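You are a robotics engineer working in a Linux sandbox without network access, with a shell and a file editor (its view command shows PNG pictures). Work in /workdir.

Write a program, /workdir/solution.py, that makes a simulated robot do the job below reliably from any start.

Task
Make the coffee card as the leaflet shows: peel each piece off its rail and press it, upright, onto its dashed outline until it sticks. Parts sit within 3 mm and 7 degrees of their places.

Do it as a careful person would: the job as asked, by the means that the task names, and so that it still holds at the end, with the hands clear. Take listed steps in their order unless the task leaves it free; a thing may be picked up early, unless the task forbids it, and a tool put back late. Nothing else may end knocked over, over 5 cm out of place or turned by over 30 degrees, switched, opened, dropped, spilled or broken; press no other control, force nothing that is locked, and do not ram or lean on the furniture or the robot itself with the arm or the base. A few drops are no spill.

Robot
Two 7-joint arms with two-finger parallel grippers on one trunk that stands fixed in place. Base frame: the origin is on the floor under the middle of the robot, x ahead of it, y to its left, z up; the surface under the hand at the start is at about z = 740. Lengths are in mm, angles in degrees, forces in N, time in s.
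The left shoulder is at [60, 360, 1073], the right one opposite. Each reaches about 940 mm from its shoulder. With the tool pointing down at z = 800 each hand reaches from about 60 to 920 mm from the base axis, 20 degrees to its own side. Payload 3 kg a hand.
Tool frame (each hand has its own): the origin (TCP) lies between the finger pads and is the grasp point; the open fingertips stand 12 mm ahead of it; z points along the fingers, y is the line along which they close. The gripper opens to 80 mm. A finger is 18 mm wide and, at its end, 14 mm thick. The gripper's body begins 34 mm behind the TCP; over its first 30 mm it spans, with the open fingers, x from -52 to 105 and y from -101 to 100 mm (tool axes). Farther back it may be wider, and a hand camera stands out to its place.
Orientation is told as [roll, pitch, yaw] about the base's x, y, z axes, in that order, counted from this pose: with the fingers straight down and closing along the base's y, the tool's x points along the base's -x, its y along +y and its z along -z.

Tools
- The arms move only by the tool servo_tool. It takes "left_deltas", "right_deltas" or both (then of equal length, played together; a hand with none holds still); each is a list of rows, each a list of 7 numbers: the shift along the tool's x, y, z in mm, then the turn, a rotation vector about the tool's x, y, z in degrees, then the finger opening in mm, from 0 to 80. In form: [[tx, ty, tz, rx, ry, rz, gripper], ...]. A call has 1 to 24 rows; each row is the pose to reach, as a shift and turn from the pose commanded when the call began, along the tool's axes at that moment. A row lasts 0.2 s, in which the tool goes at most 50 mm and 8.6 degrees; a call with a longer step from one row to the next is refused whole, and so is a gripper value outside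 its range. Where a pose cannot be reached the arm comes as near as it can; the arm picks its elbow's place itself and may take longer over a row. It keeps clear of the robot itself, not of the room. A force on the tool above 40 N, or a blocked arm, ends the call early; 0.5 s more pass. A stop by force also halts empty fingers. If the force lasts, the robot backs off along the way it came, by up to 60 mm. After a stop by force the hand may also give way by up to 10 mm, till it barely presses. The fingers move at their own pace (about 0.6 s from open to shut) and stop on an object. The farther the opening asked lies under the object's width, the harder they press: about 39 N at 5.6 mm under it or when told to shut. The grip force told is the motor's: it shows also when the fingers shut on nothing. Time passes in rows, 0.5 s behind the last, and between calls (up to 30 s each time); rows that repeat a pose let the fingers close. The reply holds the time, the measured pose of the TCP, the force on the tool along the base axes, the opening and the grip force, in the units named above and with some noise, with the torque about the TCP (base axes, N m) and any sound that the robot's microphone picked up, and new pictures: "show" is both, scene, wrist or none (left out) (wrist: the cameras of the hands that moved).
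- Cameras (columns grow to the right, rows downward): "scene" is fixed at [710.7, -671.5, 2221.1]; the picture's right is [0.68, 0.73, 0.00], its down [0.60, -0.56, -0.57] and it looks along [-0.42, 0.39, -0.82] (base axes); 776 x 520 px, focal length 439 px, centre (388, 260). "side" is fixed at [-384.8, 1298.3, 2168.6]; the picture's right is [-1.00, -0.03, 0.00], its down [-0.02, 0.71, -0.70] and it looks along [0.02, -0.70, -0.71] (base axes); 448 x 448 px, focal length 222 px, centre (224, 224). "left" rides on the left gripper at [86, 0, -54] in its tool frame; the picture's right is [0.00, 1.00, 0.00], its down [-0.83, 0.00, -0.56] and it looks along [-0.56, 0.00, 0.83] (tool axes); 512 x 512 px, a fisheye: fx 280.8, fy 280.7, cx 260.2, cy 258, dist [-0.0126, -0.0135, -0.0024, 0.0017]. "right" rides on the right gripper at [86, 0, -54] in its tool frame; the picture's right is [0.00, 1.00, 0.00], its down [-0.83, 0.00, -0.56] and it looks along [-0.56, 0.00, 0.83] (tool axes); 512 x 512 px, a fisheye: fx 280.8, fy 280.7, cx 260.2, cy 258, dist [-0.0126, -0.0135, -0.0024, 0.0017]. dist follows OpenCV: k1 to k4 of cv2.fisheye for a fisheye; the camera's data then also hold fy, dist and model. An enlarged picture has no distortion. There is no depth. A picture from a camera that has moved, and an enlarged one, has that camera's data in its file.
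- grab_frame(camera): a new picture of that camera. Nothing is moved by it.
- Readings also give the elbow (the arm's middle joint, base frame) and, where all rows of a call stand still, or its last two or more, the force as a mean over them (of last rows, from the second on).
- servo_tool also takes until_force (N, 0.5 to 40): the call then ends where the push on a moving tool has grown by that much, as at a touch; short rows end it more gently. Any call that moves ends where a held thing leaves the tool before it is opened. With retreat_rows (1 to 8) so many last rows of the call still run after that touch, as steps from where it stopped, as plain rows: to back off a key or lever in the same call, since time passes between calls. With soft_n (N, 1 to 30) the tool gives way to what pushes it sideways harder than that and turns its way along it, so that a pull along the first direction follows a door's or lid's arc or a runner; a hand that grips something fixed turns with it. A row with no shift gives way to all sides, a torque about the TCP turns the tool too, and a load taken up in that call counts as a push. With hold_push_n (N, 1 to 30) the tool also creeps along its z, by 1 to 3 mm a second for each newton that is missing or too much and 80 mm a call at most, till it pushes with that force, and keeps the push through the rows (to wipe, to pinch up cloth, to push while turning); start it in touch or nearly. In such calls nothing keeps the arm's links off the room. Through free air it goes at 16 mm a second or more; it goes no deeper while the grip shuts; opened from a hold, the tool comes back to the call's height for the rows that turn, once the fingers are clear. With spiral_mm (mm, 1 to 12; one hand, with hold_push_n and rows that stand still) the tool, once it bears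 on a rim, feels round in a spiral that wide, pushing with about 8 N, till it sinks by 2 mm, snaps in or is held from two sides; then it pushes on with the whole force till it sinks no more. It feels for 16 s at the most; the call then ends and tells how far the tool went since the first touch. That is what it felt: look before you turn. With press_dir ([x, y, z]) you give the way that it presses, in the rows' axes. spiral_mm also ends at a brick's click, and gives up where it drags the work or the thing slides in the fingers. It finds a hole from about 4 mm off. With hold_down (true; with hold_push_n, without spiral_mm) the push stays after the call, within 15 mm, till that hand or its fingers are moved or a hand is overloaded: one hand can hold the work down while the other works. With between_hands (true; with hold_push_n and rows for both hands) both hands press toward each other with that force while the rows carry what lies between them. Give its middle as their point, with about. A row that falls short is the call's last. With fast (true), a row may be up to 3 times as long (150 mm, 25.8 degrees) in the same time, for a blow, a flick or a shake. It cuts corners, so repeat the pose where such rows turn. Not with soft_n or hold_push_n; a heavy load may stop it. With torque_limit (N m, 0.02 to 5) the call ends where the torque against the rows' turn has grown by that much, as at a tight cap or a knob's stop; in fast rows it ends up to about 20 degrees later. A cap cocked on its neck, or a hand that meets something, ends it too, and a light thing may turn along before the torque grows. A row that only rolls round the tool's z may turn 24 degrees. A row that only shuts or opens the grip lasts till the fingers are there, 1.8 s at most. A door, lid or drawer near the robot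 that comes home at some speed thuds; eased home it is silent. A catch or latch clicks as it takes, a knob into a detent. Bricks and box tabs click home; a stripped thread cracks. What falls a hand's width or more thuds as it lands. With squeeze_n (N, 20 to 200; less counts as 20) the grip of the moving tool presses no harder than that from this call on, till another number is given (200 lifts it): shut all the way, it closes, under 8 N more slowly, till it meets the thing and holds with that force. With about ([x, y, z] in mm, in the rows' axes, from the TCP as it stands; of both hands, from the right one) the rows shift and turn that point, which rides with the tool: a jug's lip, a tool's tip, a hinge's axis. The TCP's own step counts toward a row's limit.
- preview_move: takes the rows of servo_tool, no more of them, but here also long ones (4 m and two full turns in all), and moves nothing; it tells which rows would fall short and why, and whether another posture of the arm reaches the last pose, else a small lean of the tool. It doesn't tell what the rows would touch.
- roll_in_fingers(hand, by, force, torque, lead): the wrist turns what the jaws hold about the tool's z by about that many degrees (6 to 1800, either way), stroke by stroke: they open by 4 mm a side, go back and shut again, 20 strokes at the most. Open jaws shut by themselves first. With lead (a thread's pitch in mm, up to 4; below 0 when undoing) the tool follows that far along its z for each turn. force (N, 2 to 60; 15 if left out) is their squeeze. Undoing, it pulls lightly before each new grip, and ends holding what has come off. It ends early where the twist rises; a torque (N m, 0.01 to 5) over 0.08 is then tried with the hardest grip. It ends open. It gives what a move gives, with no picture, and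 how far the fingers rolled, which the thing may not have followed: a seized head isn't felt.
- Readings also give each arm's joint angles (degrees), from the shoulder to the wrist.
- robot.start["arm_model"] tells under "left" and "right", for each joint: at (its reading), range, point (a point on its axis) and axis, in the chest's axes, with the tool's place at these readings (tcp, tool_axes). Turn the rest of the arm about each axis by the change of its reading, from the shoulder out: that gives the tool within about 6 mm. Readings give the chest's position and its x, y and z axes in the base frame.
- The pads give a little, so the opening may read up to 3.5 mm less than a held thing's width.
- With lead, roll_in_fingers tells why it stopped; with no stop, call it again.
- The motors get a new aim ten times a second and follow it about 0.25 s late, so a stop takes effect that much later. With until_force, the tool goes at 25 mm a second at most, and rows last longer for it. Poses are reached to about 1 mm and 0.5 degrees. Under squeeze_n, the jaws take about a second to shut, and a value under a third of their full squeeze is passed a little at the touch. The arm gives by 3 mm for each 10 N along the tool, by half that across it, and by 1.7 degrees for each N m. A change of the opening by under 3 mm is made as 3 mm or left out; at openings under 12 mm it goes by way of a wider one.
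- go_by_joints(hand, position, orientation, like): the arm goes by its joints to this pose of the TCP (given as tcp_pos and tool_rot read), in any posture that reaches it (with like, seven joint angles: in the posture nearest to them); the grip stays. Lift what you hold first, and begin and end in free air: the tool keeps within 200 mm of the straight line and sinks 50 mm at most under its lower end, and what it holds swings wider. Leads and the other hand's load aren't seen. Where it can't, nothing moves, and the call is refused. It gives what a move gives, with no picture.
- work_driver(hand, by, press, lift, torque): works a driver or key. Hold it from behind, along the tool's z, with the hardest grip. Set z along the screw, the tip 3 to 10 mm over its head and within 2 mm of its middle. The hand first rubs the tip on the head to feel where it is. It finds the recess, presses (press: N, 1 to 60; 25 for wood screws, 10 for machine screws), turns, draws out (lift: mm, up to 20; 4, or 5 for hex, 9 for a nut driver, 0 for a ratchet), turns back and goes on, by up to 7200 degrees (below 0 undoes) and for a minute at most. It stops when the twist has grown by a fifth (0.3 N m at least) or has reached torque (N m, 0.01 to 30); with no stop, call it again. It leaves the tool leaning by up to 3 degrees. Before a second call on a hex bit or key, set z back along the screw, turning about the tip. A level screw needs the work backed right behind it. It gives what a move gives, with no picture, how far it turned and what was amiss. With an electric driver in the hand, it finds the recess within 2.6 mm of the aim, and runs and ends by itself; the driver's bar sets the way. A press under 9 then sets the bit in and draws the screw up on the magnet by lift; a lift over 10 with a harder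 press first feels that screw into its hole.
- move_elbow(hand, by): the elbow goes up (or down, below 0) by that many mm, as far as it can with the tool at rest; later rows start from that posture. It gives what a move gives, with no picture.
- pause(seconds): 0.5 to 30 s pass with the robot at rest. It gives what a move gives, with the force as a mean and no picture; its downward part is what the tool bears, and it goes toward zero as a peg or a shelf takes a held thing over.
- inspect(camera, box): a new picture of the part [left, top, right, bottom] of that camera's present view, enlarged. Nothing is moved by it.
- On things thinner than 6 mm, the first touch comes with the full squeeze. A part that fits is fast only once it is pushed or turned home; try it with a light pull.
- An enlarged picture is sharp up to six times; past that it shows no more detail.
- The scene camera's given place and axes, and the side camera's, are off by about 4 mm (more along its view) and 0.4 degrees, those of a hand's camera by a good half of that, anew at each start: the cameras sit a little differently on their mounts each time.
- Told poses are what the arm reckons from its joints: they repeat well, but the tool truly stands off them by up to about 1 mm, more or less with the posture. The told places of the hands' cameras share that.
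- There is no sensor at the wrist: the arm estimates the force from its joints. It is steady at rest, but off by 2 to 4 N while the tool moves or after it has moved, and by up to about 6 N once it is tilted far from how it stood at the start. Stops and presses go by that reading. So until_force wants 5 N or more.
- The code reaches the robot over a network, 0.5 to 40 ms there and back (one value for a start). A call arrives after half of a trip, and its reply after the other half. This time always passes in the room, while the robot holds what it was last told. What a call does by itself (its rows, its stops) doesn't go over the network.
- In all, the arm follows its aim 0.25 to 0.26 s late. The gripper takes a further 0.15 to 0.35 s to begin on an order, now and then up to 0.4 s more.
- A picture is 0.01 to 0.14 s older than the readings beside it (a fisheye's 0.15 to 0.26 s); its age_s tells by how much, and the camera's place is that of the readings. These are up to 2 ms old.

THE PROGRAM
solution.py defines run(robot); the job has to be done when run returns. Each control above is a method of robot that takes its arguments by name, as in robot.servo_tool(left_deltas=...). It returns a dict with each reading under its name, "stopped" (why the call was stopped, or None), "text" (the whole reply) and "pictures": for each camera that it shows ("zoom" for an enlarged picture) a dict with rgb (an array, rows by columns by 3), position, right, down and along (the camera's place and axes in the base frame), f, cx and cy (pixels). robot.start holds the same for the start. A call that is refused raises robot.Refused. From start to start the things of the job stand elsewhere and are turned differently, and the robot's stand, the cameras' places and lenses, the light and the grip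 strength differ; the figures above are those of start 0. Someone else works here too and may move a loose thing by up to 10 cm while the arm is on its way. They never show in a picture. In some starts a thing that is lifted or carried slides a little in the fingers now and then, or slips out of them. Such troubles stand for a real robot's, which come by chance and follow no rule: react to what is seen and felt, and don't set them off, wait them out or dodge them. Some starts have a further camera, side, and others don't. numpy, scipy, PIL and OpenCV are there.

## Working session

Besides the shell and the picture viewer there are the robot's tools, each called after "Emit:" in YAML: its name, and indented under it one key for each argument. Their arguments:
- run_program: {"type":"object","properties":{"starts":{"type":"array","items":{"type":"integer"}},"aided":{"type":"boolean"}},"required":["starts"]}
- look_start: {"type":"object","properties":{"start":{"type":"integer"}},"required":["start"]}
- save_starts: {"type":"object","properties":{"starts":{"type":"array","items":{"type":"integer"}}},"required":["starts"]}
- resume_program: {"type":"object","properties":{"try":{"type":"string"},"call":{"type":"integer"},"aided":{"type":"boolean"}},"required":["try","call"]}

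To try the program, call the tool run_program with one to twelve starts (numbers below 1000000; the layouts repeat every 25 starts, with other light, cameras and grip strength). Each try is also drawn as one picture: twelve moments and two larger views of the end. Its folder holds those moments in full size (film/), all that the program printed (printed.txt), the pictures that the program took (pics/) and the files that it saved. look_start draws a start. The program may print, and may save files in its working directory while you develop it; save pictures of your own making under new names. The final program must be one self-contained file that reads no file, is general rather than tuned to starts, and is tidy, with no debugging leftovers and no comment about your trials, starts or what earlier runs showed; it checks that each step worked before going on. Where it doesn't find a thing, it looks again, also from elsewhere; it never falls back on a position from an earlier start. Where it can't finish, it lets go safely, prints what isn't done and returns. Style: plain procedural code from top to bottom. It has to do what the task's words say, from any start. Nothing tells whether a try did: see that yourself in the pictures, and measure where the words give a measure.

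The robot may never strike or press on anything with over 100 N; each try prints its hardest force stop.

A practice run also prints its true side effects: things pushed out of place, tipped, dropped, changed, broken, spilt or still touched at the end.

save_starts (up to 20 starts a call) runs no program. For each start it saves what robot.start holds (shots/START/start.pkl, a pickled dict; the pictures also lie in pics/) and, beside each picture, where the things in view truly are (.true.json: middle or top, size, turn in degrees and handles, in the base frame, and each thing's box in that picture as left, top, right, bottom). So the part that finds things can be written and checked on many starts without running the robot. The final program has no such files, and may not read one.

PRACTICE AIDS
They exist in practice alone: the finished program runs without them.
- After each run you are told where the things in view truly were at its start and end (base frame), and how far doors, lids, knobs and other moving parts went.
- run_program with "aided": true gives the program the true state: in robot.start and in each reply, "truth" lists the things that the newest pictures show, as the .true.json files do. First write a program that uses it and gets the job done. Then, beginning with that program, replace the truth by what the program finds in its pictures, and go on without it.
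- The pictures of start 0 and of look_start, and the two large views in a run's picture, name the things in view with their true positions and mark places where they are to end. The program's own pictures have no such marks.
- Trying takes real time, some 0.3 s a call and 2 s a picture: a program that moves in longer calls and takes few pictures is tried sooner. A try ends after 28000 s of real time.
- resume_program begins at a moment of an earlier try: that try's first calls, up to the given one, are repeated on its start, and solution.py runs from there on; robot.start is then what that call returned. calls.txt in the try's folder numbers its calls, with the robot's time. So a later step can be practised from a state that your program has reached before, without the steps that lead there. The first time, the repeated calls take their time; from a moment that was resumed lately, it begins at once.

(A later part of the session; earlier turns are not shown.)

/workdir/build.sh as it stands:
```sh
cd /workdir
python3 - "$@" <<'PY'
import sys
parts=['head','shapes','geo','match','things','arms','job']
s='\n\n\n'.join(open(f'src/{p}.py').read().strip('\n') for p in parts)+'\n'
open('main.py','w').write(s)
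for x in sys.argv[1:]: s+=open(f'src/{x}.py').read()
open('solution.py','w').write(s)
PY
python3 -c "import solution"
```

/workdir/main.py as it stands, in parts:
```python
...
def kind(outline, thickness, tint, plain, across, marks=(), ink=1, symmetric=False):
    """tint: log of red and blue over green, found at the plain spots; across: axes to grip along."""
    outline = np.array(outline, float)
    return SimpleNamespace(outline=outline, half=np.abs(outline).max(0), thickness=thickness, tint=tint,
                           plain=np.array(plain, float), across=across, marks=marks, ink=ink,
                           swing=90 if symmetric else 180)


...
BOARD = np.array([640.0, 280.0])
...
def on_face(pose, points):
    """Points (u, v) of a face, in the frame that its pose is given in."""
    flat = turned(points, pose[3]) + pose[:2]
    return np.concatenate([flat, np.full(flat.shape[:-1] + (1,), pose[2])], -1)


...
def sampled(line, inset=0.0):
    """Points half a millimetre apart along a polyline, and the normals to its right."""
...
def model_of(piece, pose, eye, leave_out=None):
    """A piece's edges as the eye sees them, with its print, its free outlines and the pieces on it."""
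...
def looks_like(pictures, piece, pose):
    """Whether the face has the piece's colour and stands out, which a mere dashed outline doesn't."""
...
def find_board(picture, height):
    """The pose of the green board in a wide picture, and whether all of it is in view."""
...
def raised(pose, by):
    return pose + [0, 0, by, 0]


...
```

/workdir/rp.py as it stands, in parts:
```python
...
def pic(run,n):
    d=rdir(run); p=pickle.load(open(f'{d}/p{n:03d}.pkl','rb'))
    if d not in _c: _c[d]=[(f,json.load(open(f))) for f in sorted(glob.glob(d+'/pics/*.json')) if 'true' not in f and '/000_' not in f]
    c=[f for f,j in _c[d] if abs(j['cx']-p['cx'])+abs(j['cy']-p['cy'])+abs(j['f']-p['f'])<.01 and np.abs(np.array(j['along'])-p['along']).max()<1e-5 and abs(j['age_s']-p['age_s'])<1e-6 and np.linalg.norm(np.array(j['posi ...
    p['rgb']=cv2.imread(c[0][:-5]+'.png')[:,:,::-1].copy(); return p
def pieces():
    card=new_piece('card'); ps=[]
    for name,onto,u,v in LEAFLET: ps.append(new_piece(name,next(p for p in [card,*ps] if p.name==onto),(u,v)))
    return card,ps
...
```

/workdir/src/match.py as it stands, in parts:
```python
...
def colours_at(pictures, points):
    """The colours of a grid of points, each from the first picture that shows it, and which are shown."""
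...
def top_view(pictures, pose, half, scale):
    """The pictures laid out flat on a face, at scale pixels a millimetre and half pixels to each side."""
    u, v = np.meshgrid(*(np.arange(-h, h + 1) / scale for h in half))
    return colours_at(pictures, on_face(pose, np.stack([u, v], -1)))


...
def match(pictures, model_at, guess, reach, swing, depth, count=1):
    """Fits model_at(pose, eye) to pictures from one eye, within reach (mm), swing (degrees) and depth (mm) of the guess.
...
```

View /workdir/start0/pics/000_scene.png

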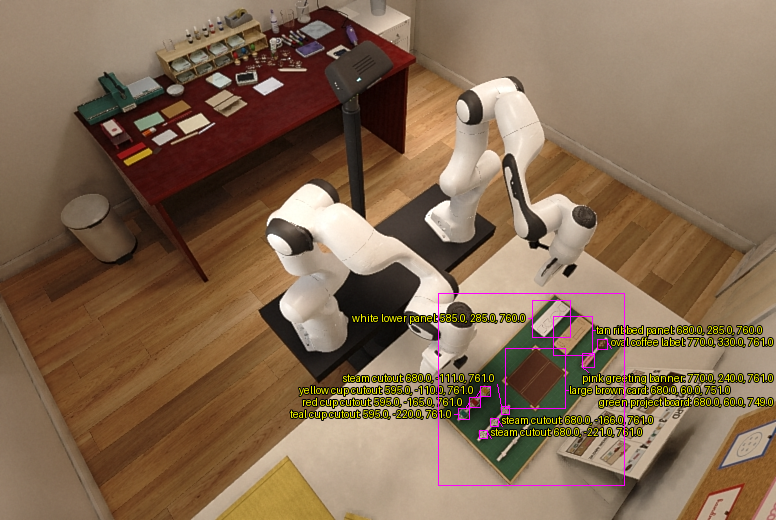

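```bash
cd /workdir && grep -v '\.\.\.$' runs/019_start7/log.txt | cut -c1-190 | sed -n 1,125p
```

```text
   0.0   calibrate => True [0.79] [1.36, -1.27, -0.59]
   0.0   calibrate => True [0.76] [-0.78, -2.88, 3.35]
   2.9          r 10 [459.7, -480.0, 1001.1, -0.0] err [-0.5, -0.1, 0.1, -0.0] F [0.1, 0.0, 0.1] gap 79.9 0.0  
   5.4          l 9 [701.7, 93.4, 1060.7, -0.0] err [-0.7, -0.4, -0.3, -0.0] F [2.2, -2.1, 0.5] gap 79.9 0.1  
   5.4     find card pic 7 n 1 [0.88] [730.33, 159.43, 752.9, -90.21] dz 0.9 guess [730.56, 158.57, 752.0, -90.0] t 0.8
   5.4     find white panel pic 7 n 2 [0.9, 0.46, 0.41, 0.38, 0.37, 0.36, 0.34] [636.09, 384.3, 762.26, -90.12] dz 1.26 guess [730.56, 158.57, 761.0, -90.0] t 2.5
   5.4     find tan panel pic 7 n 4 [0.89, 0.54, 0.48, 0.47, 0.42, 0.41, 0.39] [730.93, 384.02, 762.01, -90.05] dz 1.01 guess [730.56, 158.57, 761.0, -90.0] t 2.4
   5.4     find yellow cup pic 7 n 1 [0.73, 0.72, 0.7, 0.37, 0.36, 0.32, 0.25] [645.06, -10.1, 761.68, -90.07] dz -0.32 guess [730.56, 158.57, 762.0, -90.0] t 1.4
   5.4     find teal cup pic 7 n 1 [0.73, 0.72, 0.7, 0.37, 0.36, 0.32, 0.25] [645.06, -10.1, 761.68, -90.07] dz -0.32 guess [730.56, 158.57, 762.0, -90.0] t 1.4
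   5.4     find red cup pic 7 n 1 [0.73, 0.72, 0.7, 0.37, 0.36, 0.32, 0.25] [645.06, -10.1, 761.68, -90.07] dz -0.32 guess [730.56, 158.57, 762.0, -90.0] t 1.4
   5.4     find banner pic 7 n 5 [0.81, 0.6, 0.6, 0.59, 0.56, 0.48, 0.48] [819.43, 337.78, 765.5, -90.27] dz 3.5 guess [730.56, 158.57, 762.0, -90.0] t 1.5
   5.4     find oval pic 7 n 1 [0.72, 0.44, 0.37, 0.35, 0.33, 0.3, 0.28] [822.68, 431.86, 760.02, -90.24] dz -1.98 guess [730.56, 158.57, 762.0, -90.0] t 1.4
   5.4     find steam pic 7 n 3 [0.88, 0.87, 0.87, 0.3, 0.29, 0.29, 0.28, 0.26, 0.25] [728.89, -119.84, 765.47, -90.91] dz 3.47 guess [730.56, 158.57, 762.0, -90.0] t 1.5
   5.4     find heart pic 7 n 3 [0.68, 0.68, 0.68, 0.42, 0.38, 0.36, 0.34, 0.25, 0.25] [808.75, -64.56, 765.5, -89.51] dz 3.5 guess [730.56, 158.57, 762.0, -90.0] t 1.3
   5.4   survey => True S [730.56, 158.57, 751.0, -90.0] {'white panel': 1, 'tan panel': 1, 'yellow cup': 1, 'teal cup': 1, 'red cup': 1, 'banner': 1, 'oval': 1, 'steam': 3, 'heart': 3}
   5.4   choose => 
white panel l/0/0
  24.8          l 13 [635.7, 385.4, 783.4, -90.2] err [-0.5, 0.1, -0.6, -0.1] F [-0.5, -1.2, 0.7] gap 62.0 0.1  
  24.8     find white panel pic 8 n 1 [0.88] [634.48, 386.88, 761.39, -90.04] dz 2.39 guess [636.15, 385.29, 759.0, -90.12] t 1.5
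  27.3          l 2 [634.1, 386.4, 771.3, -90.2] err [-0.4, -0.1, 0.3, -0.2] F [1.1, -1.0, 0.9] gap 62.0 0.0  
  28.2          l 2 [634.2, 386.3, 762.7, -90.2] err [-0.3, -0.2, -0.3, -0.2] F [0.9, 0.3, 1.3] gap 62.0 0.0  
  31.3          l 16 [634.6, 385.9, 751.1, -90.2] err [0.1, -0.6, 6.1, -0.2] F [0.0, -1.7, 2.4] gap 62.0 0.1 stopped in row 13 (left hand): TOUCH 
  32.2          l 2 [634.6, 386.3, 757.9, -90.1] err [0.1, -0.3, -0.5, -0.1] F [-0.5, -0.4, -0.6] gap 62.0 0.1  
  33.7          l 2 [634.6, 386.3, 758.0, -90.1] err [0.1, -0.3, -0.4, -0.1] F [-0.5, -0.4, -0.6] gap 58.1 0.1  
  34.6          l 2 [634.7, 386.3, 758.0, -90.1] err [0.2, -0.3, -0.4, -0.1] F [-1.1, -0.7, -0.6] gap 55.1 18.6  
  35.9          l 4 [634.5, 386.3, 763.0, -90.1] err [0.0, -0.3, -0.1, -0.1] F [0.4, -2.3, -1.0] gap 55.1 18.7  
  37.0          l 3 [634.4, 385.9, 783.9, -90.1] err [-0.1, -0.8, -0.2, -0.1] F [1.0, -0.8, -1.2] gap 55.1 18.0  
  37.0   pick_up => [-0.33, -0.23, 3.1, 0.06] mat 751.1 
  39.7          l 11 [699.8, 158.6, 776.0, -90.2] err [-0.5, -0.8, 0.0, 0.1] F [0.9, -0.5, 0.2] gap 55.1 18.0  
  39.7     find white panel pic 9 n 1 [0.87] [699.72, 158.15, 780.04, -90.21] dz 0.94 guess [699.57, 158.89, 779.1, -90.14] t 0.9
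  39.7     find card pic 9 n 1 [0.82] [731.3, 160.38, 751.43, -90.2] dz -0.67 guess [730.6, 159.58, 752.1, -90.21] t 0.5
  42.1          l 2 [700.3, 162.2, 766.1, -90.1] err [-0.6, -0.7, 0.0, 0.1] F [0.4, -0.7, 0.9] gap 55.1 18.5  
  43.2          l 3 [701.3, 162.3, 755.9, -90.2] err [0.4, -0.6, 0.3, -0.0] F [0.9, -0.8, -0.1] gap 55.1 18.0  
  44.9          l 4 [701.3, 161.9, 751.8, -90.1] err [0.4, -0.9, 0.0, 0.1] F [-0.4, -0.8, 1.5] gap 55.1 17.9 stopped in row 4 (left hand): TOUCH 
  46.0          l 2 [701.3, 161.9, 751.8, -90.1] err [0.4, -0.9, 0.0, 0.1] F [-0.3, -0.8, 1.3] gap 62.0 0.2  
  47.7          l 6 [700.6, 162.7, 784.5, -90.1] err [-0.3, -0.1, 0.4, 0.1] F [1.4, -1.0, 0.1] gap 62.0 0.1  
  47.7   lay_down => True 
  47.7     find card pic 10 n 1 [0.79] [729.35, 160.66, 752.73, -90.21] dz 0.63 guess [730.6, 159.58, 752.1, -90.21] t 0.5
  47.7     find white panel pic 10 n 1 [0.87] [701.05, 161.69, 754.65, -90.18] dz 0.55 guess [698.83, 160.21, 754.1, -90.21] t 0.7
  47.7   check_place => [701.05, 161.2, 754.1, -90.18] -1.0,2.2,0.0
  47.7   ERR white_panel left -90 0 arm -0.93 0.4 held 1.03 -0.16 parent 0.9 1.97 total 1.0 2.21 turn 0.03
  47.7   choose => 
white panel l/0/0
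  49.9          l 2 [700.8, 161.5, 784.5, -90.1] err [-0.2, 0.3, 0.4, 0.1] F [-0.1, -1.2, 0.6] gap 62.0 0.1  
  49.9     find white panel pic 11 n 1 [0.87] [700.84, 161.67, 754.77, -90.18] dz -4.33 guess [701.05, 161.2, 759.1, -90.18] t 1.3
  52.1          l 2 [700.5, 161.1, 765.0, -90.1] err [-0.3, -0.9, -0.1, 0.1] F [1.4, -0.1, 0.6] gap 62.0 0.1  
  53.0          l 2 [700.7, 161.0, 757.5, -90.2] err [-0.1, -1.0, 0.4, -0.0] F [0.3, -0.2, 0.7] gap 62.0 0.0  
  55.4          l 11 [701.0, 161.3, 751.9, -90.1] err [0.2, -0.7, 6.8, 0.1] F [1.7, -0.4, 0.9] gap 62.0 0.1 stopped in row 9 (left hand): TOUCH 
  56.1          l 1 [700.9, 160.2, 752.0, -90.1] err [0.1, -0.7, -0.1, 0.1] F [0.8, -1.4, 0.4] gap 62.0 0.0  
  57.2          l 2 [700.9, 160.2, 752.0, -90.1] err [0.1, -0.7, -0.1, 0.1] F [0.8, -1.5, 0.2] gap 58.1 0.0  
  58.7          l 2 [700.9, 160.2, 752.0, -90.1] err [0.1, -0.7, -0.1, 0.1] F [0.9, -1.5, 0.2] gap 55.1 18.3  
  59.8          l 3 [700.9, 160.4, 755.8, -90.1] err [0.1, -0.5, -0.1, 0.1] F [2.0, -0.8, -1.5] gap 55.1 18.1  
  61.2          l 4 [700.5, 160.9, 783.5, -90.1] err [-0.3, -0.0, -0.6, 0.1] F [0.0, -0.9, -0.7] gap 55.1 18.0  
  61.2   pick_up => [-0.73, -0.07, 1.9, -0.08] mat 751.1 
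  62.1          l 2 [699.3, 158.1, 777.7, -90.1] err [-0.9, -0.9, 0.5, 0.0] F [0.6, 0.9, 0.0] gap 55.1 18.3  
  62.1     find white panel pic 12 n 1 [0.87] [699.23, 159.73, 780.32, -90.22] dz 0.72 guess [699.23, 158.81, 779.6, -90.18] t 0.9
  62.1     find card pic 12 n 1 [0.8] [730.49, 160.88, 751.48, -90.19] dz -0.62 guess [730.6, 159.58, 752.1, -90.21] t 0.5
  64.5          l 2 [699.7, 160.5, 766.2, -90.2] err [-0.4, -0.4, 0.0, -0.1] F [-0.4, -1.8, 1.1] gap 55.1 18.2  
  65.6          l 3 [699.6, 160.5, 756.0, -90.2] err [-0.5, -0.4, 0.3, -0.1] F [0.8, -2.3, 1.1] gap 55.1 18.4  
  66.9          l 4 [700.0, 160.2, 752.1, -90.1] err [-0.1, -0.7, 0.2, -0.0] F [1.1, -2.4, 0.6] gap 55.1 17.9  
  68.0          l 2 [700.0, 160.2, 752.1, -90.1] err [-0.1, -0.7, 0.2, -0.0] F [1.1, -2.4, 0.6] gap 62.0 0.0  
  69.7          l 6 [699.9, 160.4, 783.9, -90.1] err [-0.2, -0.5, -0.2, -0.0] F [0.7, 0.5, 0.0] gap 62.0 0.0  
  69.7   lay_down => True 
  69.7     find card pic 13 n 1 [0.79] [729.54, 159.66, 753.36, -90.16] dz 1.26 guess [730.6, 159.58, 752.1, -90.21] t 0.5
  69.7     find white panel pic 13 n 1 [0.88] [699.84, 160.78, 755.26, -90.18] dz 1.16 guess [699.01, 158.63, 754.1, -90.16] t 0.8
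  69.7   check_place => [699.83, 159.74, 754.1, -90.18] -1.1,0.8,-0.0
  69.7   ERR white_panel left -90 0 arm -0.66 -0.09 held -1.14 -0.08 parent 2.92 0.99 total 1.12 0.82 turn -0.02
  73.0          l 2 [699.8, 160.1, 783.8, -90.1] err [-0.3, -0.8, -0.3, -0.0] F [0.7, 0.6, -0.3] gap 0.0 26.0  
  73.9          l 2 [699.1, 159.8, 763.8, -90.1] err [-0.7, 0.0, -0.3, 0.1] F [0.0, -2.8, -0.1] gap 0.0 25.8  
  75.3          l 4 [699.2, 159.5, 757.0, -90.1] err [-0.6, -0.3, -0.1, 0.1] F [1.2, -1.2, 0.4] gap 0.0 25.7  
  77.1          l 9 [700.0, 159.7, 753.9, -90.1] err [0.2, -0.1, 6.8, 0.1] F [1.0, -1.3, 0.4] gap 0.0 25.7 stopped in row 7 (left hand): TOUCH 
  79.9          l 11 [699.5, 159.7, 753.7, -90.1] err [1.3, -0.5, 6.3, 0.1] F [-1.0, -0.4, 10.4] gap 0.0 25.6  
  81.8          l 7 [699.3, 159.4, 753.9, -90.1] err [1.5, -1.0, 8.5, 0.1] F [0.6, -1.9, 13.2] gap 0.0 25.1  
  83.1          l 4 [699.2, 159.4, 754.1, -90.1] err [-0.6, -0.4, 0.2, 0.1] F [1.3, -1.8, 0.1] gap 0.0 25.8  
  84.2          l 3 [699.1, 159.8, 764.1, -90.1] err [-0.7, 0.0, 0.2, 0.1] F [1.9, -1.8, 0.9] gap 0.0 26.3  
  85.3          l 3 [699.9, 213.6, 764.4, -90.2] err [-0.1, -1.2, 0.3, -0.0] F [-0.1, -2.5, -1.7] gap 0.0 25.9  
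  86.7          l 4 [699.4, 214.9, 757.3, -90.1] err [-0.6, 0.1, 0.2, 0.1] F [2.4, -1.5, -0.4] gap 0.0 25.7  
  88.3          l 9 [700.0, 214.6, 753.9, -90.1] err [-0.0, -0.2, 6.8, 0.1] F [1.5, -0.2, 1.6] gap 0.0 26.0 stopped in row 6 (left hand): TOUCH 
  91.1          l 11 [699.7, 214.6, 753.7, -90.2] err [1.2, -0.5, 6.3, -0.0] F [1.5, 0.6, 11.8] gap 0.0 25.4  
  92.2          l 3 [699.6, 214.6, 753.9, -90.2] err [-0.4, -0.2, 0.0, -0.0] F [1.0, 0.0, 2.1] gap 0.0 25.4  
  93.3          l 3 [699.5, 214.5, 764.0, -90.1] err [-0.5, -0.3, 0.1, 0.1] F [1.1, 0.5, -1.8] gap 0.0 25.7  
  95.0          l 6 [699.8, 105.2, 764.0, -90.1] err [0.1, 0.4, -0.1, 0.1] F [1.6, -0.5, -0.1] gap 0.0 26.4  
  96.3          l 4 [699.4, 104.7, 757.4, -90.1] err [-0.3, -0.1, 0.3, 0.1] F [2.0, 0.5, 0.4] gap 0.0 26.0  
  98.3          l 9 [699.1, 104.7, 753.9, -90.1] err [-0.6, -0.1, 6.8, 0.1] F [1.8, -0.8, 0.2] gap 0.0 25.5 stopped in row 7 (left hand): TOUCH 
 101.0          l 11 [699.2, 104.7, 753.7, -90.1] err [1.0, -0.7, 6.3, 0.1] F [1.5, 0.9, 12.0] gap 0.0 26.1  
 102.1          l 3 [699.1, 104.7, 753.9, -90.1] err [-0.6, -0.1, 0.0, 0.1] F [1.8, -0.6, 0.7] gap 0.0 26.2  
 103.2          l 3 [699.3, 104.9, 764.2, -90.1] err [-0.4, 0.1, 0.3, 0.1] F [1.6, -1.1, -1.2] gap 0.0 25.8  
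 103.2   press => True P
 104.9          l 6 [699.1, 159.2, 778.8, -90.2] err [-0.7, -0.6, -0.3, -0.0] F [0.1, -1.5, -0.8] gap 66.0 0.1  
 104.9     find card pic 14 n 1 [0.79] [728.84, 160.39, 752.71, -90.2] dz 0.61 guess [730.6, 159.58, 752.1, -90.21] t 0.6
 104.9     find white panel pic 14 n 1 [0.88] [699.11, 161.46, 754.78, -90.22] dz 0.68 guess [698.32, 159.94, 754.1, -90.2] t 0.8
 104.9   check_place => [699.1, 160.84, 754.1, -90.22] -0.9,0.8,-0.0
 104.9   choose => 
tan panel l/0/0
 108.4          l 7 [731.3, 385.0, 783.9, -90.1] err [0.1, 0.2, -0.2, -0.0] F [-0.5, -2.0, -0.8] gap 62.0 0.1  
 108.4     find tan panel pic 15 n 1 [0.83] [729.5, 384.65, 761.57, -90.19] dz 2.47 guess [731.25, 384.82, 759.1, -90.05] t 1.4
 110.7          l 2 [728.8, 383.5, 770.7, -90.2] err [-0.7, -0.7, -0.4, -0.0] F [-0.4, -0.1, 0.5] gap 62.0 0.1  
 111.6          l 2 [728.9, 383.7, 763.3, -90.2] err [-0.6, -0.5, 0.2, -0.0] F [1.8, -2.7, 0.2] gap 62.0 0.0  
 115.0          l 16 [729.3, 384.0, 751.0, -90.1] err [-0.2, -0.2, 5.9, 0.1] F [1.7, -0.8, -0.6] gap 62.0 0.0 stopped in row 14 (left hand): TOUCH 
 115.9          l 2 [729.2, 384.0, 758.1, -90.2] err [-0.3, -0.1, -0.2, -0.0] F [-0.4, -0.1, -1.0] gap 62.0 0.1  
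 117.0          l 2 [729.2, 384.1, 758.0, -90.2] err [-0.3, -0.0, -0.3, -0.0] F [-0.4, -0.1, -0.9] gap 58.1 0.0  
 118.1          l 2 [729.2, 384.1, 758.0, -90.1] err [-0.3, -0.0, -0.3, 0.1] F [-0.5, -0.1, -0.4] gap 55.1 18.2  
 119.4          l 4 [729.1, 384.1, 763.1, -90.1] err [-0.4, -0.0, 0.1, 0.1] F [-1.9, 0.2, -1.2] gap 55.1 18.1  
 120.6          l 3 [729.3, 383.8, 783.6, -90.1] err [-0.2, -0.3, -0.4, 0.1] F [0.8, -2.4, -0.2] gap 55.1 17.7  
 120.6   pick_up => [-0.02, 0.28, 3.0, -0.09] mat 751.0 
 123.3          l 11 [760.3, 158.9, 775.8, -90.1] err [-0.5, -0.6, -0.2, 0.0] F [0.4, -1.2, 0.2] gap 55.1 17.8  
 123.3     find tan panel pic 16 n 1 [0.8] [760.01, 160.2, 779.66, -90.16] dz 0.86 guess [760.58, 158.9, 778.8, -90.19] t 0.9
 123.3     find card pic 16 n 1 [0.81] [728.3, 159.86, 752.6, -90.36] dz 0.6 guess [730.6, 159.58, 752.0, -90.21] t 0.6
 125.8          l 2 [758.8, 158.5, 766.3, -90.1] err [-0.3, -0.5, 0.3, 0.2] F [1.0, -1.8, -0.4] gap 55.1 17.9  
 126.9          l 3 [758.9, 158.9, 755.5, -90.1] err [-0.2, -0.1, 0.0, 0.2] F [0.2, -2.3, 0.6] gap 55.1 18.3  
 128.2          l 4 [759.0, 158.9, 753.8, -90.1] err [-0.1, -0.1, 2.1, 0.2] F [-0.6, -1.3, 4.7] gap 55.1 17.5  
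 129.5          l 2 [759.3, 159.0, 753.8, -90.1] err [0.2, 0.0, 2.1, 0.2] F [0.5, -1.5, 4.0] gap 62.0 0.0  
 131.2          l 6 [759.1, 158.8, 784.1, -90.1] err [-0.0, -0.2, 0.1, 0.2] F [0.4, -2.0, -0.6] gap 62.0 0.1  
 131.2   lay_down => True 
 131.2     find card pic 17 n 1 [0.76] [728.42, 160.62, 752.58, -90.17] dz 0.58 guess [730.6, 159.58, 752.0, -90.21] t 0.6
 131.2     find tan panel pic 17 n 1 [0.83] [758.85, 160.04, 754.61, -90.17] dz 0.61 guess [758.91, 160.04, 754.0, -90.17] t 0.9
 131.2   check_place => [758.84, 159.51, 754.0, -90.17] 0.5,-0.1,-0.0
 131.2   ERR tan_panel left -90 0 arm -0.06 -0.11 held 0.47 0.17 parent -0.94 -0.12 total -0.53 -0.07 turn -0.0
 134.3          l 2 [759.1, 158.9, 784.0, -90.1] err [-0.0, -0.1, 0.0, 0.2] F [0.4, -2.1, -0.6] gap 0.0 26.2  
 135.2          l 2 [758.2, 159.1, 764.0, -90.1] err [-0.7, -0.4, 0.0, 0.1] F [0.9, -0.9, 0.0] gap 0.0 25.4  
 136.5          l 4 [758.3, 158.8, 757.3, -90.1] err [-0.6, -0.7, 0.3, 0.1] F [-0.1, -1.6, 1.7] gap 0.0 25.5  
 138.4          l 9 [758.9, 158.9, 753.6, -90.1] err [0.0, -0.6, 6.6, 0.1] F [-0.3, -1.7, 1.4] gap 0.0 25.6 stopped in row 7 (left hand): TOUCH 
 141.1          l 11 [758.2, 159.0, 753.7, -90.1] err [1.0, -1.0, 6.6, 0.1] F [0.4, -2.8, 12.7] gap 0.0 25.5  
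 142.2          l 3 [758.2, 159.0, 753.8, -90.1] err [-0.7, -0.5, 0.2, 0.1] F [-0.5, -2.0, 2.6] gap 0.0 25.6  
 143.3          l 3 [758.1, 159.1, 763.2, -90.1] err [-0.8, -0.4, -0.4, 0.1] F [0.0, -0.5, -2.2] gap 0.0 26.0  
```

```bash
cd /workdir && grep -h ERR runs/019_start*/log.txt | cut -c1-190; ls runs/019_start7 | head -20; ls runs/019_start7/film
```

```text
  48.3   ERR white_panel left -90 0 arm -0.51 0.25 held 0.21 0.49 parent 2.2 1.87 total 1.9 2.61 turn 0.09
  48.6   ERR white_panel left -90 0 arm -0.15 0.14 held 1.07 -0.09 parent 0.76 1.47 total 1.69 1.52 turn -0.02
  71.3   ERR white_panel left -90 0 arm -0.57 0.51 held 0.66 -0.22 parent 1.87 1.5 total 1.95 1.79 turn -0.02
  94.0   ERR white_panel left -90 0 arm -0.09 0.2 held 0.93 -0.13 parent 1.4 1.34 total 2.24 1.42 turn 0.1
 116.1   ERR white_panel left -90 0 arm -0.07 0.03 held 1.34 0.05 parent 1.49 1.32 total 2.76 1.4 turn -0.01
 138.7   ERR white_panel left -90 0 arm -0.26 -0.12 held -0.21 0.12 parent 1.54 0.97 total 1.08 0.97 turn -0.53
 205.3   ERR tan_panel left -90 0 arm -0.38 -0.01 held 0.09 -0.23 parent 0.43 0.87 total 0.13 0.63 turn 0.04
 303.2   ERR yellow_cup right 89 0 arm -0.33 -0.26 held 0.8 0.1 parent 0.24 -0.27 total 0.71 -0.44 turn -0.01
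 341.6   ERR teal_cup right 89 0 arm 0.53 -0.34 held 0.7 0.16 parent 0.04 0.66 total 1.27 0.47 turn 0.29
 378.0   ERR red_cup right 89 0 arm -0.01 -0.07 held 1.0 -0.11 parent -0.48 0.52 total 0.51 0.35 turn 0.07
 426.6   ERR banner left -90 0 arm -0.54 0.11 held 0.14 0.64 parent -0.92 -0.61 total -1.32 0.14 turn 0.53
 465.4   ERR oval left -91 0 arm -0.56 -0.37 held 0.92 1.42 parent -0.95 -1.52 total -0.59 -0.47 turn -0.69
 506.0   ERR steam right -1 10 arm 0.15 0.45 held 1.46 0.67 parent -0.65 -1.09 total 0.96 0.03 turn -0.49
 544.9   ERR steam right 0 0 arm -0.19 0.35 held 0.77 -0.1 parent 0.48 -0.14 total 1.05 0.11 turn 0.51
 580.9   ERR steam right 0 0 arm -1.04 0.42 held 1.09 -0.18 parent 0.09 0.52 total 0.15 0.76 turn 0.13
 619.9   ERR heart right 89 0 arm 0.13 -0.63 held -0.52 -0.41 parent 0.78 -0.05 total 0.39 -1.08 turn -0.07
 654.9   ERR heart right 89 0 arm -0.14 -0.6 held -2.07 -0.46 parent -0.31 -0.6 total -2.52 -1.66 turn -0.27
 674.0   ERR heart right 89 0 arm -0.58 -0.66 held -0.83 0.72 parent -0.12 0.92 total -1.53 0.97 turn -2.12
 710.6   ERR heart right 89 0 arm -0.24 -0.85 held -0.41 0.18 parent -0.85 0.56 total -1.49 -0.11 turn -1.06
  48.7   ERR white_panel left -90 0 arm -0.05 -0.09 held 0.06 0.15 parent 2.26 2.18 total 2.27 2.23 turn 0.02
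  70.8   ERR white_panel left -90 0 arm -0.07 -0.44 held 0.11 -0.04 parent 2.41 2.54 total 2.45 2.07 turn -0.1
  92.3   ERR white_panel left -90 0 arm -0.47 0.13 held 0.6 -0.22 parent 1.2 1.27 total 1.33 1.18 turn -0.16
 151.6   ERR tan_panel left -90 0 arm -0.7 -0.21 held 0.73 -0.88 parent 0.11 2.0 total 0.13 0.91 turn -0.01
 217.2   ERR yellow_cup right 90 0 arm -0.67 -0.1 held 0.56 0.3 parent -0.28 0.39 total -0.39 0.6 turn 0.16
 252.4   ERR teal_cup right 90 0 arm -0.04 0.12 held 1.33 -0.28 parent -0.63 0.64 total 0.65 0.47 turn -0.19
 295.3   ERR red_cup left -90 0 arm -0.27 -0.97 held 0.12 0.35 parent 0.7 -0.11 total 0.56 -0.74 turn 0.24
 329.8   ERR banner left -90 0 arm 0.04 -0.65 held 0.25 0.76 parent -0.95 -1.66 total -0.65 -1.56 turn -0.03
 365.6   ERR oval left -90 0 arm -0.1 -0.78 held 1.08 0.28 parent -1.74 0.66 total -0.76 0.16 turn 0.22
 401.7   ERR steam left 3 10 arm 0.25 -0.45 held 1.78 0.33 parent -1.09 0.26 total 0.94 0.14 turn -0.2
 442.4   ERR steam right 0 5 arm -0.84 -0.26 held 1.62 0.25 parent -0.43 -1.41 total 0.35 -1.41 turn -0.54
 477.1   ERR steam right 0 0 arm -0.94 0.17 held 0.18 0.14 parent -0.03 -0.06 total -0.78 0.25 turn -0.52
 514.0   ERR heart right 91 10 arm -0.43 -0.02 held -0.69 0.15 parent 1.02 -0.24 total -0.1 -0.11 turn -0.8
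 551.2   ERR heart right 90 0 arm -0.8 0.08 held 0.19 0.78 parent -1.61 0.78 total -2.21 1.64 turn -0.85
 577.9   ERR heart left -90 0 arm 0.05 0.2 held -0.63 0.66 parent 0.01 -0.5 total -0.56 0.36 turn -0.79
 669.4   ERR heart right 90 0 arm 0.66 -0.59 held -0.45 -0.25 parent 0.3 -0.44 total 0.51 -1.29 turn 0.02
  47.7   ERR white_panel left -90 0 arm -0.93 0.4 held 1.03 -0.16 parent 0.9 1.97 total 1.0 2.21 turn 0.03
  69.7   ERR white_panel left -90 0 arm -0.66 -0.09 held -1.14 -0.08 parent 2.92 0.99 total 1.12 0.82 turn -0.02
 131.2   ERR tan_panel left -90 0 arm -0.06 -0.11 held 0.47 0.17 parent -0.94 -0.12 total -0.53 -0.07 turn -0.0
 192.7   ERR yellow_cup left -90 0 arm 1.06 0.71 held 0.77 0.75 parent 0.78 -1.29 total 2.61 0.17 turn 0.06
 211.1   ERR yellow_cup left -90 0 arm 0.56 0.6 held 0.76 -0.15 parent 0.07 -0.13 total 1.39 0.32 turn 0.12
 248.3   ERR teal_cup left -90 0 arm 0.65 0.64 held 0.67 -0.1 parent 0.73 0.14 total 2.06 0.69 turn 0.19
 266.8   ERR teal_cup left -90 0 arm 0.73 0.47 held 0.81 -0.14 parent 0.19 0.02 total 1.73 0.35 turn -0.28
 305.1   ERR red_cup left -90 0 arm 0.69 -0.07 held 1.02 0.75 parent -0.58 -1.12 total 1.13 -0.43 turn -0.18
 339.9   ERR banner left -90 0 arm 0.44 0.51 held -0.1 -0.23 parent -0.57 -0.27 total -0.23 -0.0 turn 0.16
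 378.4   ERR oval left -90 0 arm 0.48 0.31 held 0.94 0.47 parent -0.82 -0.58 total 0.6 0.21 turn 0.07
 441.6   ERR steam left 3 0 arm -0.03 -0.62 held 0.03 -0.92 parent 0.35 0.64 total 0.34 -0.9 turn -0.52
 478.1   ERR steam left 1 0 arm 0.97 -0.37 held 0.44 0.53 parent -0.14 -0.17 total 1.28 -0.01 turn 0.09
 513.7   ERR steam left 2 15 arm 0.21 -0.34 held 1.67 -0.81 parent 0.19 1.34 total 2.07 0.2 turn -0.93
 532.0   ERR steam left 2 0 arm 0.44 -0.29 held 0.51 0.03 parent -0.14 -0.15 total 0.82 -0.4 turn 0.14
 566.9   ERR heart left 0 15 arm -0.4 0.3 held 3.0 -0.13 parent -0.16 -0.04 total 2.43 0.13 turn 7.46
 587.1   ERR heart left -90 0 arm 0.31 0.77 held -0.31 -0.27 parent -0.15 -0.36 total -0.15 0.15 turn -1.24
 624.4   ERR heart right -1 10 arm 0.19 0.49 held -1.33 -0.71 parent -0.11 1.13 total -1.25 0.91 turn 0.08
 658.9   ERR heart right 0 5 arm 0.87 -0.25 held 1.06 1.73 parent 0.84 -0.11 total 2.77 1.37 turn 0.05
 684.2   ERR heart left -90 0 arm -0.15 0.24 held 0.05 0.01 parent -0.14 0.52 total -0.24 0.77 turn -0.15
calls.txt
film
film.png
log.txt
p001.pkl
p002.pkl
p003.pkl
p004.pkl
p005.pkl
p006.pkl
p007.pkl
p008.pkl
p009.pkl
p010.pkl
p011.pkl
p012.pkl
p013.pkl
p014.pkl
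p015.pkl
p016.pkl
00_0s.png
01_37s.png
02_70s.png
03_95s.png
04_123s.png
05_172s.png
06_215s.png
07_300s.png
08_372s.png
09_464s.png
10_638s.png
11_699s.png
```

```bash
cd /workdir && cat > t23.py <<'E'
import re,ast,sys,numpy as np
np.set_printoptions(suppress=True,precision=2,linewidth=170)
for run in sys.argv[1:]:
    print(run); cur=[]; name=''
    def flush():
        if cur:
            a=np.array([c[1] for c in cur]); print('  ',cur[-1][0],name[:22].ljust(22),len(a),'mean',a.mean(0),'sd',a.std(0))
        cur.clear()
    for line in open(f'runs/{run}/log.txt'):
        m=re.match(r'(.*) ([lr])/(-?\d+)/(\d+)',line)
        if m: flush(); name=line.strip()
        m=re.match(r'\s*[\d.]+\s+([lr]) \d+ (\[.*?\]) err (\[.*?\]) F (\[.*?\])',line)
        if m:
            p=np.array(ast.literal_eval(m[2])); e=np.array(ast.literal_eval(m[3])); e[3]=(e[3]+180)%360-180
            if abs(e[2])<1.2 and p[2]<800 and np.abs(e).max()<3 and 'TOUCH' not in line: cur.append((m[1],e))
    flush()
E
python3 t23.py 019_start7 019_start3; grep -m3 'stopped' runs/019_start7/calls.txt | cut -c1-400; sed -n 1,30p runs/019_start7/calls.txt | cut -c1-150
```

```text
019_start7
   l white panel l/0/0      13 mean [-0.12 -0.41 -0.12 -0.05] sd [0.33 0.3  0.31 0.11]
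   l white panel l/0/0      28 mean [-0.32 -0.4   0.04  0.05] sd [0.28 0.4  0.26 0.06]
   l tan panel l/0/0        26 mean [-0.39 -0.29 -0.07  0.09] sd [0.26 0.24 0.27 0.06]
   l yellow cup l/0/0       15 mean [ 0.51  0.58 -0.06 -0.06] sd [0.54 0.43 0.15 0.15]
   l yellow cup l/0/0       20 mean [ 0.49  0.54 -0.03  0.1 ] sd [0.23 0.19 0.41 0.15]
   l teal cup l/0/0         14 mean [0.52 0.64 0.06 0.07] sd [0.26 0.22 0.5  0.1 ]
   l teal cup l/0/0         20 mean [0.25 0.68 0.06 0.14] sd [0.22 0.24 0.22 0.15]
   l red cup l/0/0          20 mean [ 0.36  0.56 -0.17  0.03] sd [0.31 0.3  0.32 0.15]
   l banner l/0/0           20 mean [ 0.23  0.66 -0.04  0.23] sd [0.29 0.28 0.35 0.1 ]
   l oval l/0/0             20 mean [ 0.08  0.92 -0.2   0.18] sd [0.29 0.34 0.39 0.09]
   l steam l/90/0           14 mean [-0.04  0.53 -0.24  0.01] sd [0.27 0.19 0.2  0.1 ]
   l steam l/90/0           21 mean [-0.16 -0.45 -0.12 -0.31] sd [0.36 0.48 0.26 0.14]
   l steam l/90/0           21 mean [-0.3  -0.15 -0.25  0.12] sd [0.57 0.3  0.35 0.2 ]
   l steam l/90/15          13 mean [ 0.05 -0.22 -0.07  0.24] sd [0.5  0.29 0.6  0.08]
   l steam l/90/0           20 mean [-0.52 -0.   -0.    0.4 ] sd [0.18 0.27 0.34 0.09]
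   l heart l/90/15          14 mean [0.05 0.17 0.16 0.21] sd [0.48 0.2  0.38 0.18]
   l heart l/0/0            20 mean [ 0.51  0.04 -0.14 -0.1 ] sd [0.32 0.31 0.28 0.07]
   r heart r/90/10          20 mean [-0.47  0.13  0.26  0.02] sd [0.23 0.24 0.41 0.05]
   r heart r/90/5           14 mean [-0.63 -0.07 -0.11  0.06] sd [0.21 0.25 0.37 0.14]
   l heart l/0/0            20 mean [ 0.33  0.11 -0.04 -0.27] sd [0.26 0.21 0.23 0.17]
019_start3
   l white panel l/0/0      14 mean [-0.07 -0.36 -0.02 -0.16] sd [0.28 0.35 0.21 0.14]
   l white panel l/0/0      14 mean [-0.06 -0.52 -0.44  0.  ] sd [0.31 0.26 0.34 0.  ]
   l white panel l/0/0      14 mean [ 0.16 -0.29 -0.31  0.04] sd [0.26 0.17 0.28 0.05]
   l white panel l/0/0      14 mean [-0.08 -0.33  0.06  0.  ] sd [0.25 0.22 0.22 0.  ]
   l white panel l/0/0      28 mean [-0.04 -0.24 -0.14  0.09] sd [0.27 0.21 0.23 0.11]
   l tan panel l/0/0        21 mean [-0.1  -0.3  -0.13 -0.05] sd [0.3  0.31 0.24 0.08]
   r yellow cup r/180/0     9 mean [-0.74 -0.14 -0.19 -0.07] sd [0.52 0.23 0.27 0.07]
   r yellow cup r/180/0     20 mean [ 0.2  -0.12 -0.11 -0.03] sd [0.26 0.25 0.31 0.13]
   r teal cup r/180/0       20 mean [ 0.15 -0.27 -0.16  0.04] sd [0.37 0.28 0.33 0.06]
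   r red cup r/180/0        19 mean [ 0.01 -0.28 -0.14  0.03] sd [0.22 0.24 0.22 0.21]
   l banner l/0/0           21 mean [-0.01 -0.48  0.05 -0.05] sd [0.31 0.67 0.29 0.11]
   l oval l/0/0             20 mean [-0.02 -0.5  -0.34 -0.11] sd [0.33 0.34 0.32 0.17]
   r steam r/90/10          22 mean [ 0.15  0.15 -0.03 -0.17] sd [0.57 0.68 0.38 0.13]
   r steam r/90/0           21 mean [0.04 0.3  0.03 0.08] sd [0.47 0.55 0.41 0.14]
   r steam r/90/0           20 mean [ 0.69  0.04  0.08 -0.01] sd [0.24 0.27 0.61 0.14]
   r heart r/180/0          20 mean [ 0.7   0.11 -0.01 -0.  ] sd [0.29 0.21 0.35 0.21]
   r heart r/180/0          14 mean [ 0.85  0.07 -0.06 -0.11] sd [0.26 0.14 0.52 0.03]
   r heart r/180/0          20 mean [0.57 0.17 0.01 0.03] sd [0.26 0.24 0.27 0.18]
   r heart r/180/0          20 mean [ 0.54  0.19 -0.02  0.03] sd [0.29 0.29 0.32 0.19]
1 0.1 s grab_frame
2 0.2 s grab_frame
3 2.9 s servo_tool
4 5.4 s servo_tool
5 5.4 s grab_frame
6 5.5 s inspect
7 5.5 s inspect
8 5.6 s inspect
9 5.6 s inspect
10 5.6 s inspect
11 5.7 s inspect
12 24.8 s servo_tool
13 24.8 s inspect
14 27.3 s servo_tool
15 28.2 s servo_tool
16 31.3 s servo_tool
17 32.2 s servo_tool
18 33.7 s servo_tool
19 34.6 s servo_tool
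20 35.9 s servo_tool
21 37.0 s servo_tool
22 39.7 s servo_tool
23 39.8 s inspect
24 42.1 s servo_tool
25 43.2 s servo_tool
26 44.9 s servo_tool
27 46.0 s servo_tool
28 47.7 s servo_tool
29 47.7 s inspect
30 49.9 s servo_tool
```

```bash
cd /workdir && cat > t24.py <<'E'
from rp import *
import sys,time
card,ps=pieces()
for run,board in (('019_start7',[730.56,158.57,751,-90.]),('019_start0',None),('019_start3',None),('019_start4',None)):
    w=pic(run,1); b,_=find_board(w,751.)
    n=2
    P=[pic(run,i) for i in range(2,9)]
    P=[p for p in P if p.get('model')!='fisheye' and np.linalg.norm(p['position']-w['position'])<2][:6]
    print(run,b,len(P))
    f=match(P,lambda pose,eye:model_of(card,pose,eye),raised(b,1),40,3,6,3); print('  card',[(round(s,2),looks_like(P,card,q)) for s,q in f])
    for name in dict.fromkeys(p.name for p in ps):
        pc=[p for p in ps if p.name==name][-1]; g=raised(b,8+pc.kind.thickness); out=[]
        for sw,d in ((3,2.5),(pc.kind.swing,8)) if run=='019_start7' else ((3,2.5),):
            t=time.time(); f=match(P,lambda pose,eye:model_of(pc,pose,eye),g,BOARD/2,sw,d,7)
            out.append(' '.join('%.2f%s'%(s,'*' if looks_like(P,pc,q) else '') for s,q in f)+' (%.0fs)'%(time.time()-t))
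        print('  ',name.ljust(12),' | '.join(out))
E
sh build.sh devtail; python3 t24.py
```

```text
019_start7 [730.56 158.57 751.   -90.  ] 6
  card [(np.float64(0.81), np.True_), (np.float64(0.57), np.True_), (np.float64(0.57), np.True_)]
   white panel  0.88* 0.51* 0.48* 0.43* 0.42* 0.39 0.39* (3s) | 0.89* 0.51* 0.48* 0.46* 0.43* 0.42* 0.39* (131s)
   tan panel    0.86* 0.57* 0.55* 0.51* 0.45* 0.43 0.43* (3s) | 0.86* 0.58* 0.55* 0.53 0.50* 0.46 0.44* (121s)
   yellow cup   0.84 0.84* 0.82 0.48 0.48 0.43 0.38 (2s) | 0.84 0.84* 0.82 0.48 0.48 0.39 0.36 (9s)
   teal cup     0.84* 0.84 0.82 0.48 0.48 0.43 0.38 (2s) | 0.84* 0.84 0.82 0.48 0.48 0.39 0.36 (9s)
   red cup      0.84 0.84 0.82* 0.48 0.48 0.43 0.38 (2s) | 0.84 0.84 0.82* 0.48 0.48 0.39 0.36 (9s)
   banner       0.91* 0.72 0.67* 0.66* 0.63* 0.58 0.47 (2s) | 0.90* 0.72 0.65* 0.63* 0.59 0.47 0.43 (8s)
   oval         0.89* 0.72 0.50 0.49* 0.48* 0.41 0.37 (1s) | 0.89* 0.73 0.56 0.54* 0.49 0.39 0.39 (7s)
   steam        0.95* 0.95* 0.94* 0.47 0.43 0.43 0.35* (2s) | 0.95* 0.95* 0.94* 0.48 0.44 0.44 0.40* (7s)
   heart        0.87* 0.85* 0.81* 0.72 0.64 0.60 0.32* (1s) | 0.86* 0.84* 0.81* 0.56* 0.51* 0.42* 0.40* (8s)
019_start0 [678.58  59.15 751.   -89.6 ] 6
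  card [(np.float64(0.77), np.True_), (np.float64(0.53), np.True_), (np.float64(0.52), np.True_)]
   white panel  0.85* 0.59* 0.53 0.52* 0.50* 0.48* 0.43* (3s)
   tan panel    0.81* 0.62* 0.56 0.56* 0.55* 0.51 0.47* (3s)
   yellow cup   0.79* 0.77 0.75 0.50 0.49 0.49 0.37 (2s)
   teal cup     0.79 0.77* 0.75 0.50 0.49 0.49 0.37 (2s)
   red cup      0.79 0.77 0.75* 0.50 0.49 0.49 0.37 (2s)
   banner       0.91* 0.91* 0.69* 0.67 0.63* 0.58* 0.57 (2s)
   oval         0.88* 0.78 0.50 0.46* 0.45 0.45 0.38 (2s)
   steam        0.93* 0.93* 0.92* 0.49 0.47 0.46 0.37* (2s)
   heart        0.83* 0.82* 0.80* 0.73 0.65 0.63 0.37* (1s)
019_start3 [729.93  11.19 751.   -90.  ] 6
  card [(np.float64(0.78), np.True_), (np.float64(0.55), np.True_), (np.float64(0.54), np.True_)]
   white panel  0.86* 0.54 0.51* 0.48 0.44* 0.43* 0.40* (3s)
   tan panel    0.81* 0.58 0.56* 0.55* 0.52* 0.51 0.44 (3s)
   yellow cup   0.76* 0.75 0.74 0.50 0.50 0.50 0.41 (2s)
   teal cup     0.76 0.75* 0.74 0.50 0.50 0.50 0.41 (2s)
   red cup      0.76 0.75 0.74* 0.50 0.50 0.50 0.41 (2s)
   banner       0.90* 0.81 0.72 0.71 0.71 0.71 0.69 (2s)
   oval         0.90* 0.82 0.57 0.53 0.51* 0.50* 0.42 (1s)
   steam        0.92* 0.91* 0.91* 0.55 0.51 0.50 0.43* (2s)
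   heart        0.82* 0.81 0.80* 0.78* 0.70 0.69 0.44* (1s)
019_start4 [729.21  57.6  751.   -90.23] 6
  card [(np.float64(0.8), np.True_), (np.float64(0.57), np.True_), (np.float64(0.56), np.True_)]
   white panel  0.90* 0.58* 0.51* 0.48* 0.46* 0.45* 0.43* (3s)
   tan panel    0.89* 0.63* 0.59* 0.55* 0.49* 0.47* 0.38* (3s)
   yellow cup   0.85* 0.85 0.84 0.48 0.45 0.43 0.33 (2s)
   teal cup     0.85 0.85* 0.84 0.48 0.45 0.43 0.33 (2s)
   red cup      0.85 0.85 0.84* 0.48 0.45 0.43 0.33 (2s)
   banner       0.93* 0.70* 0.66* 0.62* 0.60 0.57 0.47 (2s)
   oval         0.90* 0.69 0.46* 0.43 0.43 0.42* 0.29 (2s)
   steam        0.96* 0.95* 0.94* 0.43 0.39 0.38 0.34* (2s)
   heart        0.87* 0.86* 0.85* 0.64 0.63 0.57 0.30* (2s)
```

```bash
cd /workdir && cat > t25.py <<'E'
from rp import *
import sys,time
card,ps=pieces(); ims=[]
def info(P,pc,q):
    o=[]
    for pts in (pc.kind.plain,sampled(pc.kind.outline,1.8)[0],sampled(pc.kind.outline,-2.0)[0]):
        c,s=colours_at(P,on_face(q,pts)[None]); o.append(np.log(c[0]+20))
    face=np.median(o[0],0)
    return 'tint %.2f old %.2f med %.2f face-med %.2f'%(np.linalg.norm(face[[0,2]]-face[1]-pc.kind.tint),np.percentile(np.linalg.norm(o[2]-face,axis=1),70),np.median(np.linalg.norm(o[1]-o[2],axis=1)),np.median(np.linalg.norm(o[2]-face,axis=1)))
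for run in ('019_start0','019_start3','019_start4','019_start7'):
    w=pic(run,1); b,_=find_board(w,751.)
    P=[pic(run,i) for i in range(2,9)]
    P=[p for p in P if p.get('model')!='fisheye' and np.linalg.norm(p['position']-w['position'])<2][:6]
    print(run)
    for name in ('banner','oval','heart'):
        pc=[p for p in ps if p.name==name][-1]; g=raised(b,8+pc.kind.thickness)
        f=match(P,lambda pose,eye:model_of(pc,pose,eye),g,BOARD/2,3,2.5,7)
        for s,q in f[:(5 if name=='heart' else 3)]: print('  ',name,'%.2f'%s,np.round(q-b),info(P,pc,q))
    if run=='019_start0':
        v,_=top_view(P,raised(b,10),(660,300),2); cv2.imwrite('my/a.png',v.clip(0,255).astype('uint8')[::-1,:,::-1])
E
python3 t25.py
```

```text
019_start0
   banner 0.91 [ 89. 180.  14.  -0.] tint 0.08 old 1.61 med 1.55 face-med 1.57
   banner 0.91 [ 89. 180.  14.  -0.] tint 0.08 old 1.61 med 1.55 face-med 1.57
   banner 0.69 [ 88. 170.  14.  -0.] tint 0.08 old 1.65 med 1.56 face-med 1.60
   oval 0.88 [ 92. 275.   8.  -0.] tint 0.13 old 0.90 med 0.67 face-med 0.68
   oval 0.78 [-90. 243.  13.  -0.] tint 0.38 old 0.03 med 0.08 face-med 0.02
   oval 0.50 [ -85. -162.   14.   -4.] tint 0.58 old 1.34 med 0.85 face-med 1.18
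   heart 0.83 [  81. -167.   14.    1.] tint 0.03 old 1.82 med 1.01 face-med 1.02
   heart 0.82 [  82. -276.   14.   -0.] tint 0.05 old 1.88 med 1.26 face-med 1.24
   heart 0.80 [  81. -222.   14.   -0.] tint 0.03 old 1.85 med 1.13 face-med 1.12
   heart 0.73 [ -83. -166.   14.   -0.] tint 1.28 old 0.19 med 0.13 face-med 0.07
   heart 0.65 [ -83. -275.   14.    1.] tint 1.03 old 0.15 med 0.10 face-med 0.05
019_start3
   banner 0.90 [ 89. 180.  14.  -0.] tint 0.02 old 1.69 med 1.65 face-med 1.66
   banner 0.81 [ 10. 242.  14.  -0.] tint 0.41 old 0.07 med 0.16 face-med 0.05
   banner 0.72 [ 69. -31.   8.   0.] tint 0.82 old 0.72 med 0.08 face-med 0.07
   oval 0.90 [ 92. 275.   8.   0.] tint 0.06 old 0.82 med 0.67 face-med 0.68
   oval 0.82 [-90. 242.  14.  -0.] tint 0.43 old 0.02 med 0.10 face-med 0.01
   oval 0.57 [ -85. -163.   10.    2.] tint 0.43 old 1.06 med 0.70 face-med 0.76
   heart 0.82 [  79. -169.   14.    1.] tint 0.04 old 1.75 med 1.14 face-med 1.14
   heart 0.81 [ -86. -167.   14.   -0.] tint 1.17 old 0.15 med 0.09 face-med 0.06
   heart 0.80 [  79. -223.   14.    0.] tint 0.04 old 1.76 med 1.13 face-med 1.11
   heart 0.78 [  79. -278.   14.   -0.] tint 0.04 old 1.75 med 1.11 face-med 1.11
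   heart 0.70 [ -86. -221.   14.    1.] tint 0.94 old 0.08 med 0.07 face-med 0.05
019_start4
   banner 0.93 [ 90. 181.  14.  -0.] tint 0.07 old 1.84 med 1.63 face-med 1.63
   banner 0.70 [ 90. 171.  14.  -0.] tint 0.07 old 2.04 med 1.61 face-med 1.65
   banner 0.66 [ 90. 190.  14.   0.] tint 0.07 old 1.67 med 1.60 face-med 1.57
   oval 0.90 [ 93. 273.  10.  -0.] tint 0.13 old 1.03 med 0.79 face-med 0.81
   oval 0.69 [-88. 246.  11.  -0.] tint 0.39 old 0.03 med 0.04 face-med 0.02
   oval 0.46 [ 90. 165.   8.  -1.] tint 0.26 old 0.42 med 0.63 face-med 0.37
   heart 0.87 [  78. -222.   14.   -1.] tint 0.04 old 1.84 med 1.12 face-med 1.14
   heart 0.86 [  79. -167.   14.    0.] tint 0.03 old 1.81 med 1.29 face-med 1.29
   heart 0.85 [  78. -277.   14.    0.] tint 0.05 old 1.87 med 1.26 face-med 1.25
   heart 0.64 [ -85. -167.    8.    0.] tint 1.24 old 0.13 med 0.18 face-med 0.05
   heart 0.63 [ -86. -274.   14.   -0.] tint 1.05 old 0.09 med 0.12 face-med 0.05
019_start7
   banner 0.91 [ 89. 179.  14.  -0.] tint 0.08 old 1.91 med 1.68 face-med 1.70
   banner 0.72 [ 12. 245.  11.  -0.] tint 0.40 old 0.07 med 0.11 face-med 0.05
   banner 0.67 [ 89. 191.  14.  -0.] tint 0.08 old 1.78 med 1.59 face-med 1.63
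   oval 0.89 [ 92. 273.   9.  -0.] tint 0.07 old 0.93 med 0.77 face-med 0.77
   oval 0.72 [-89. 244.  11.  -0.] tint 0.52 old 0.04 med 0.03 face-med 0.02
   oval 0.50 [ 91. 164.   8.  -6.] tint 0.45 old 0.63 med 0.48 face-med 0.53
   heart 0.87 [  78. -168.   14.    1.] tint 0.11 old 1.73 med 1.32 face-med 1.30
   heart 0.85 [  78. -223.   14.    1.] tint 0.10 old 1.79 med 1.24 face-med 1.25
   heart 0.81 [  78. -278.   14.   -0.] tint 0.10 old 1.79 med 1.29 face-med 1.27
   heart 0.72 [ -86. -167.   11.   -0.] tint 1.13 old 0.14 med 0.15 face-med 0.06
   heart 0.64 [ -87. -275.   14.   -0.] tint 1.12 old 0.11 med 0.13 face-med 0.04
```

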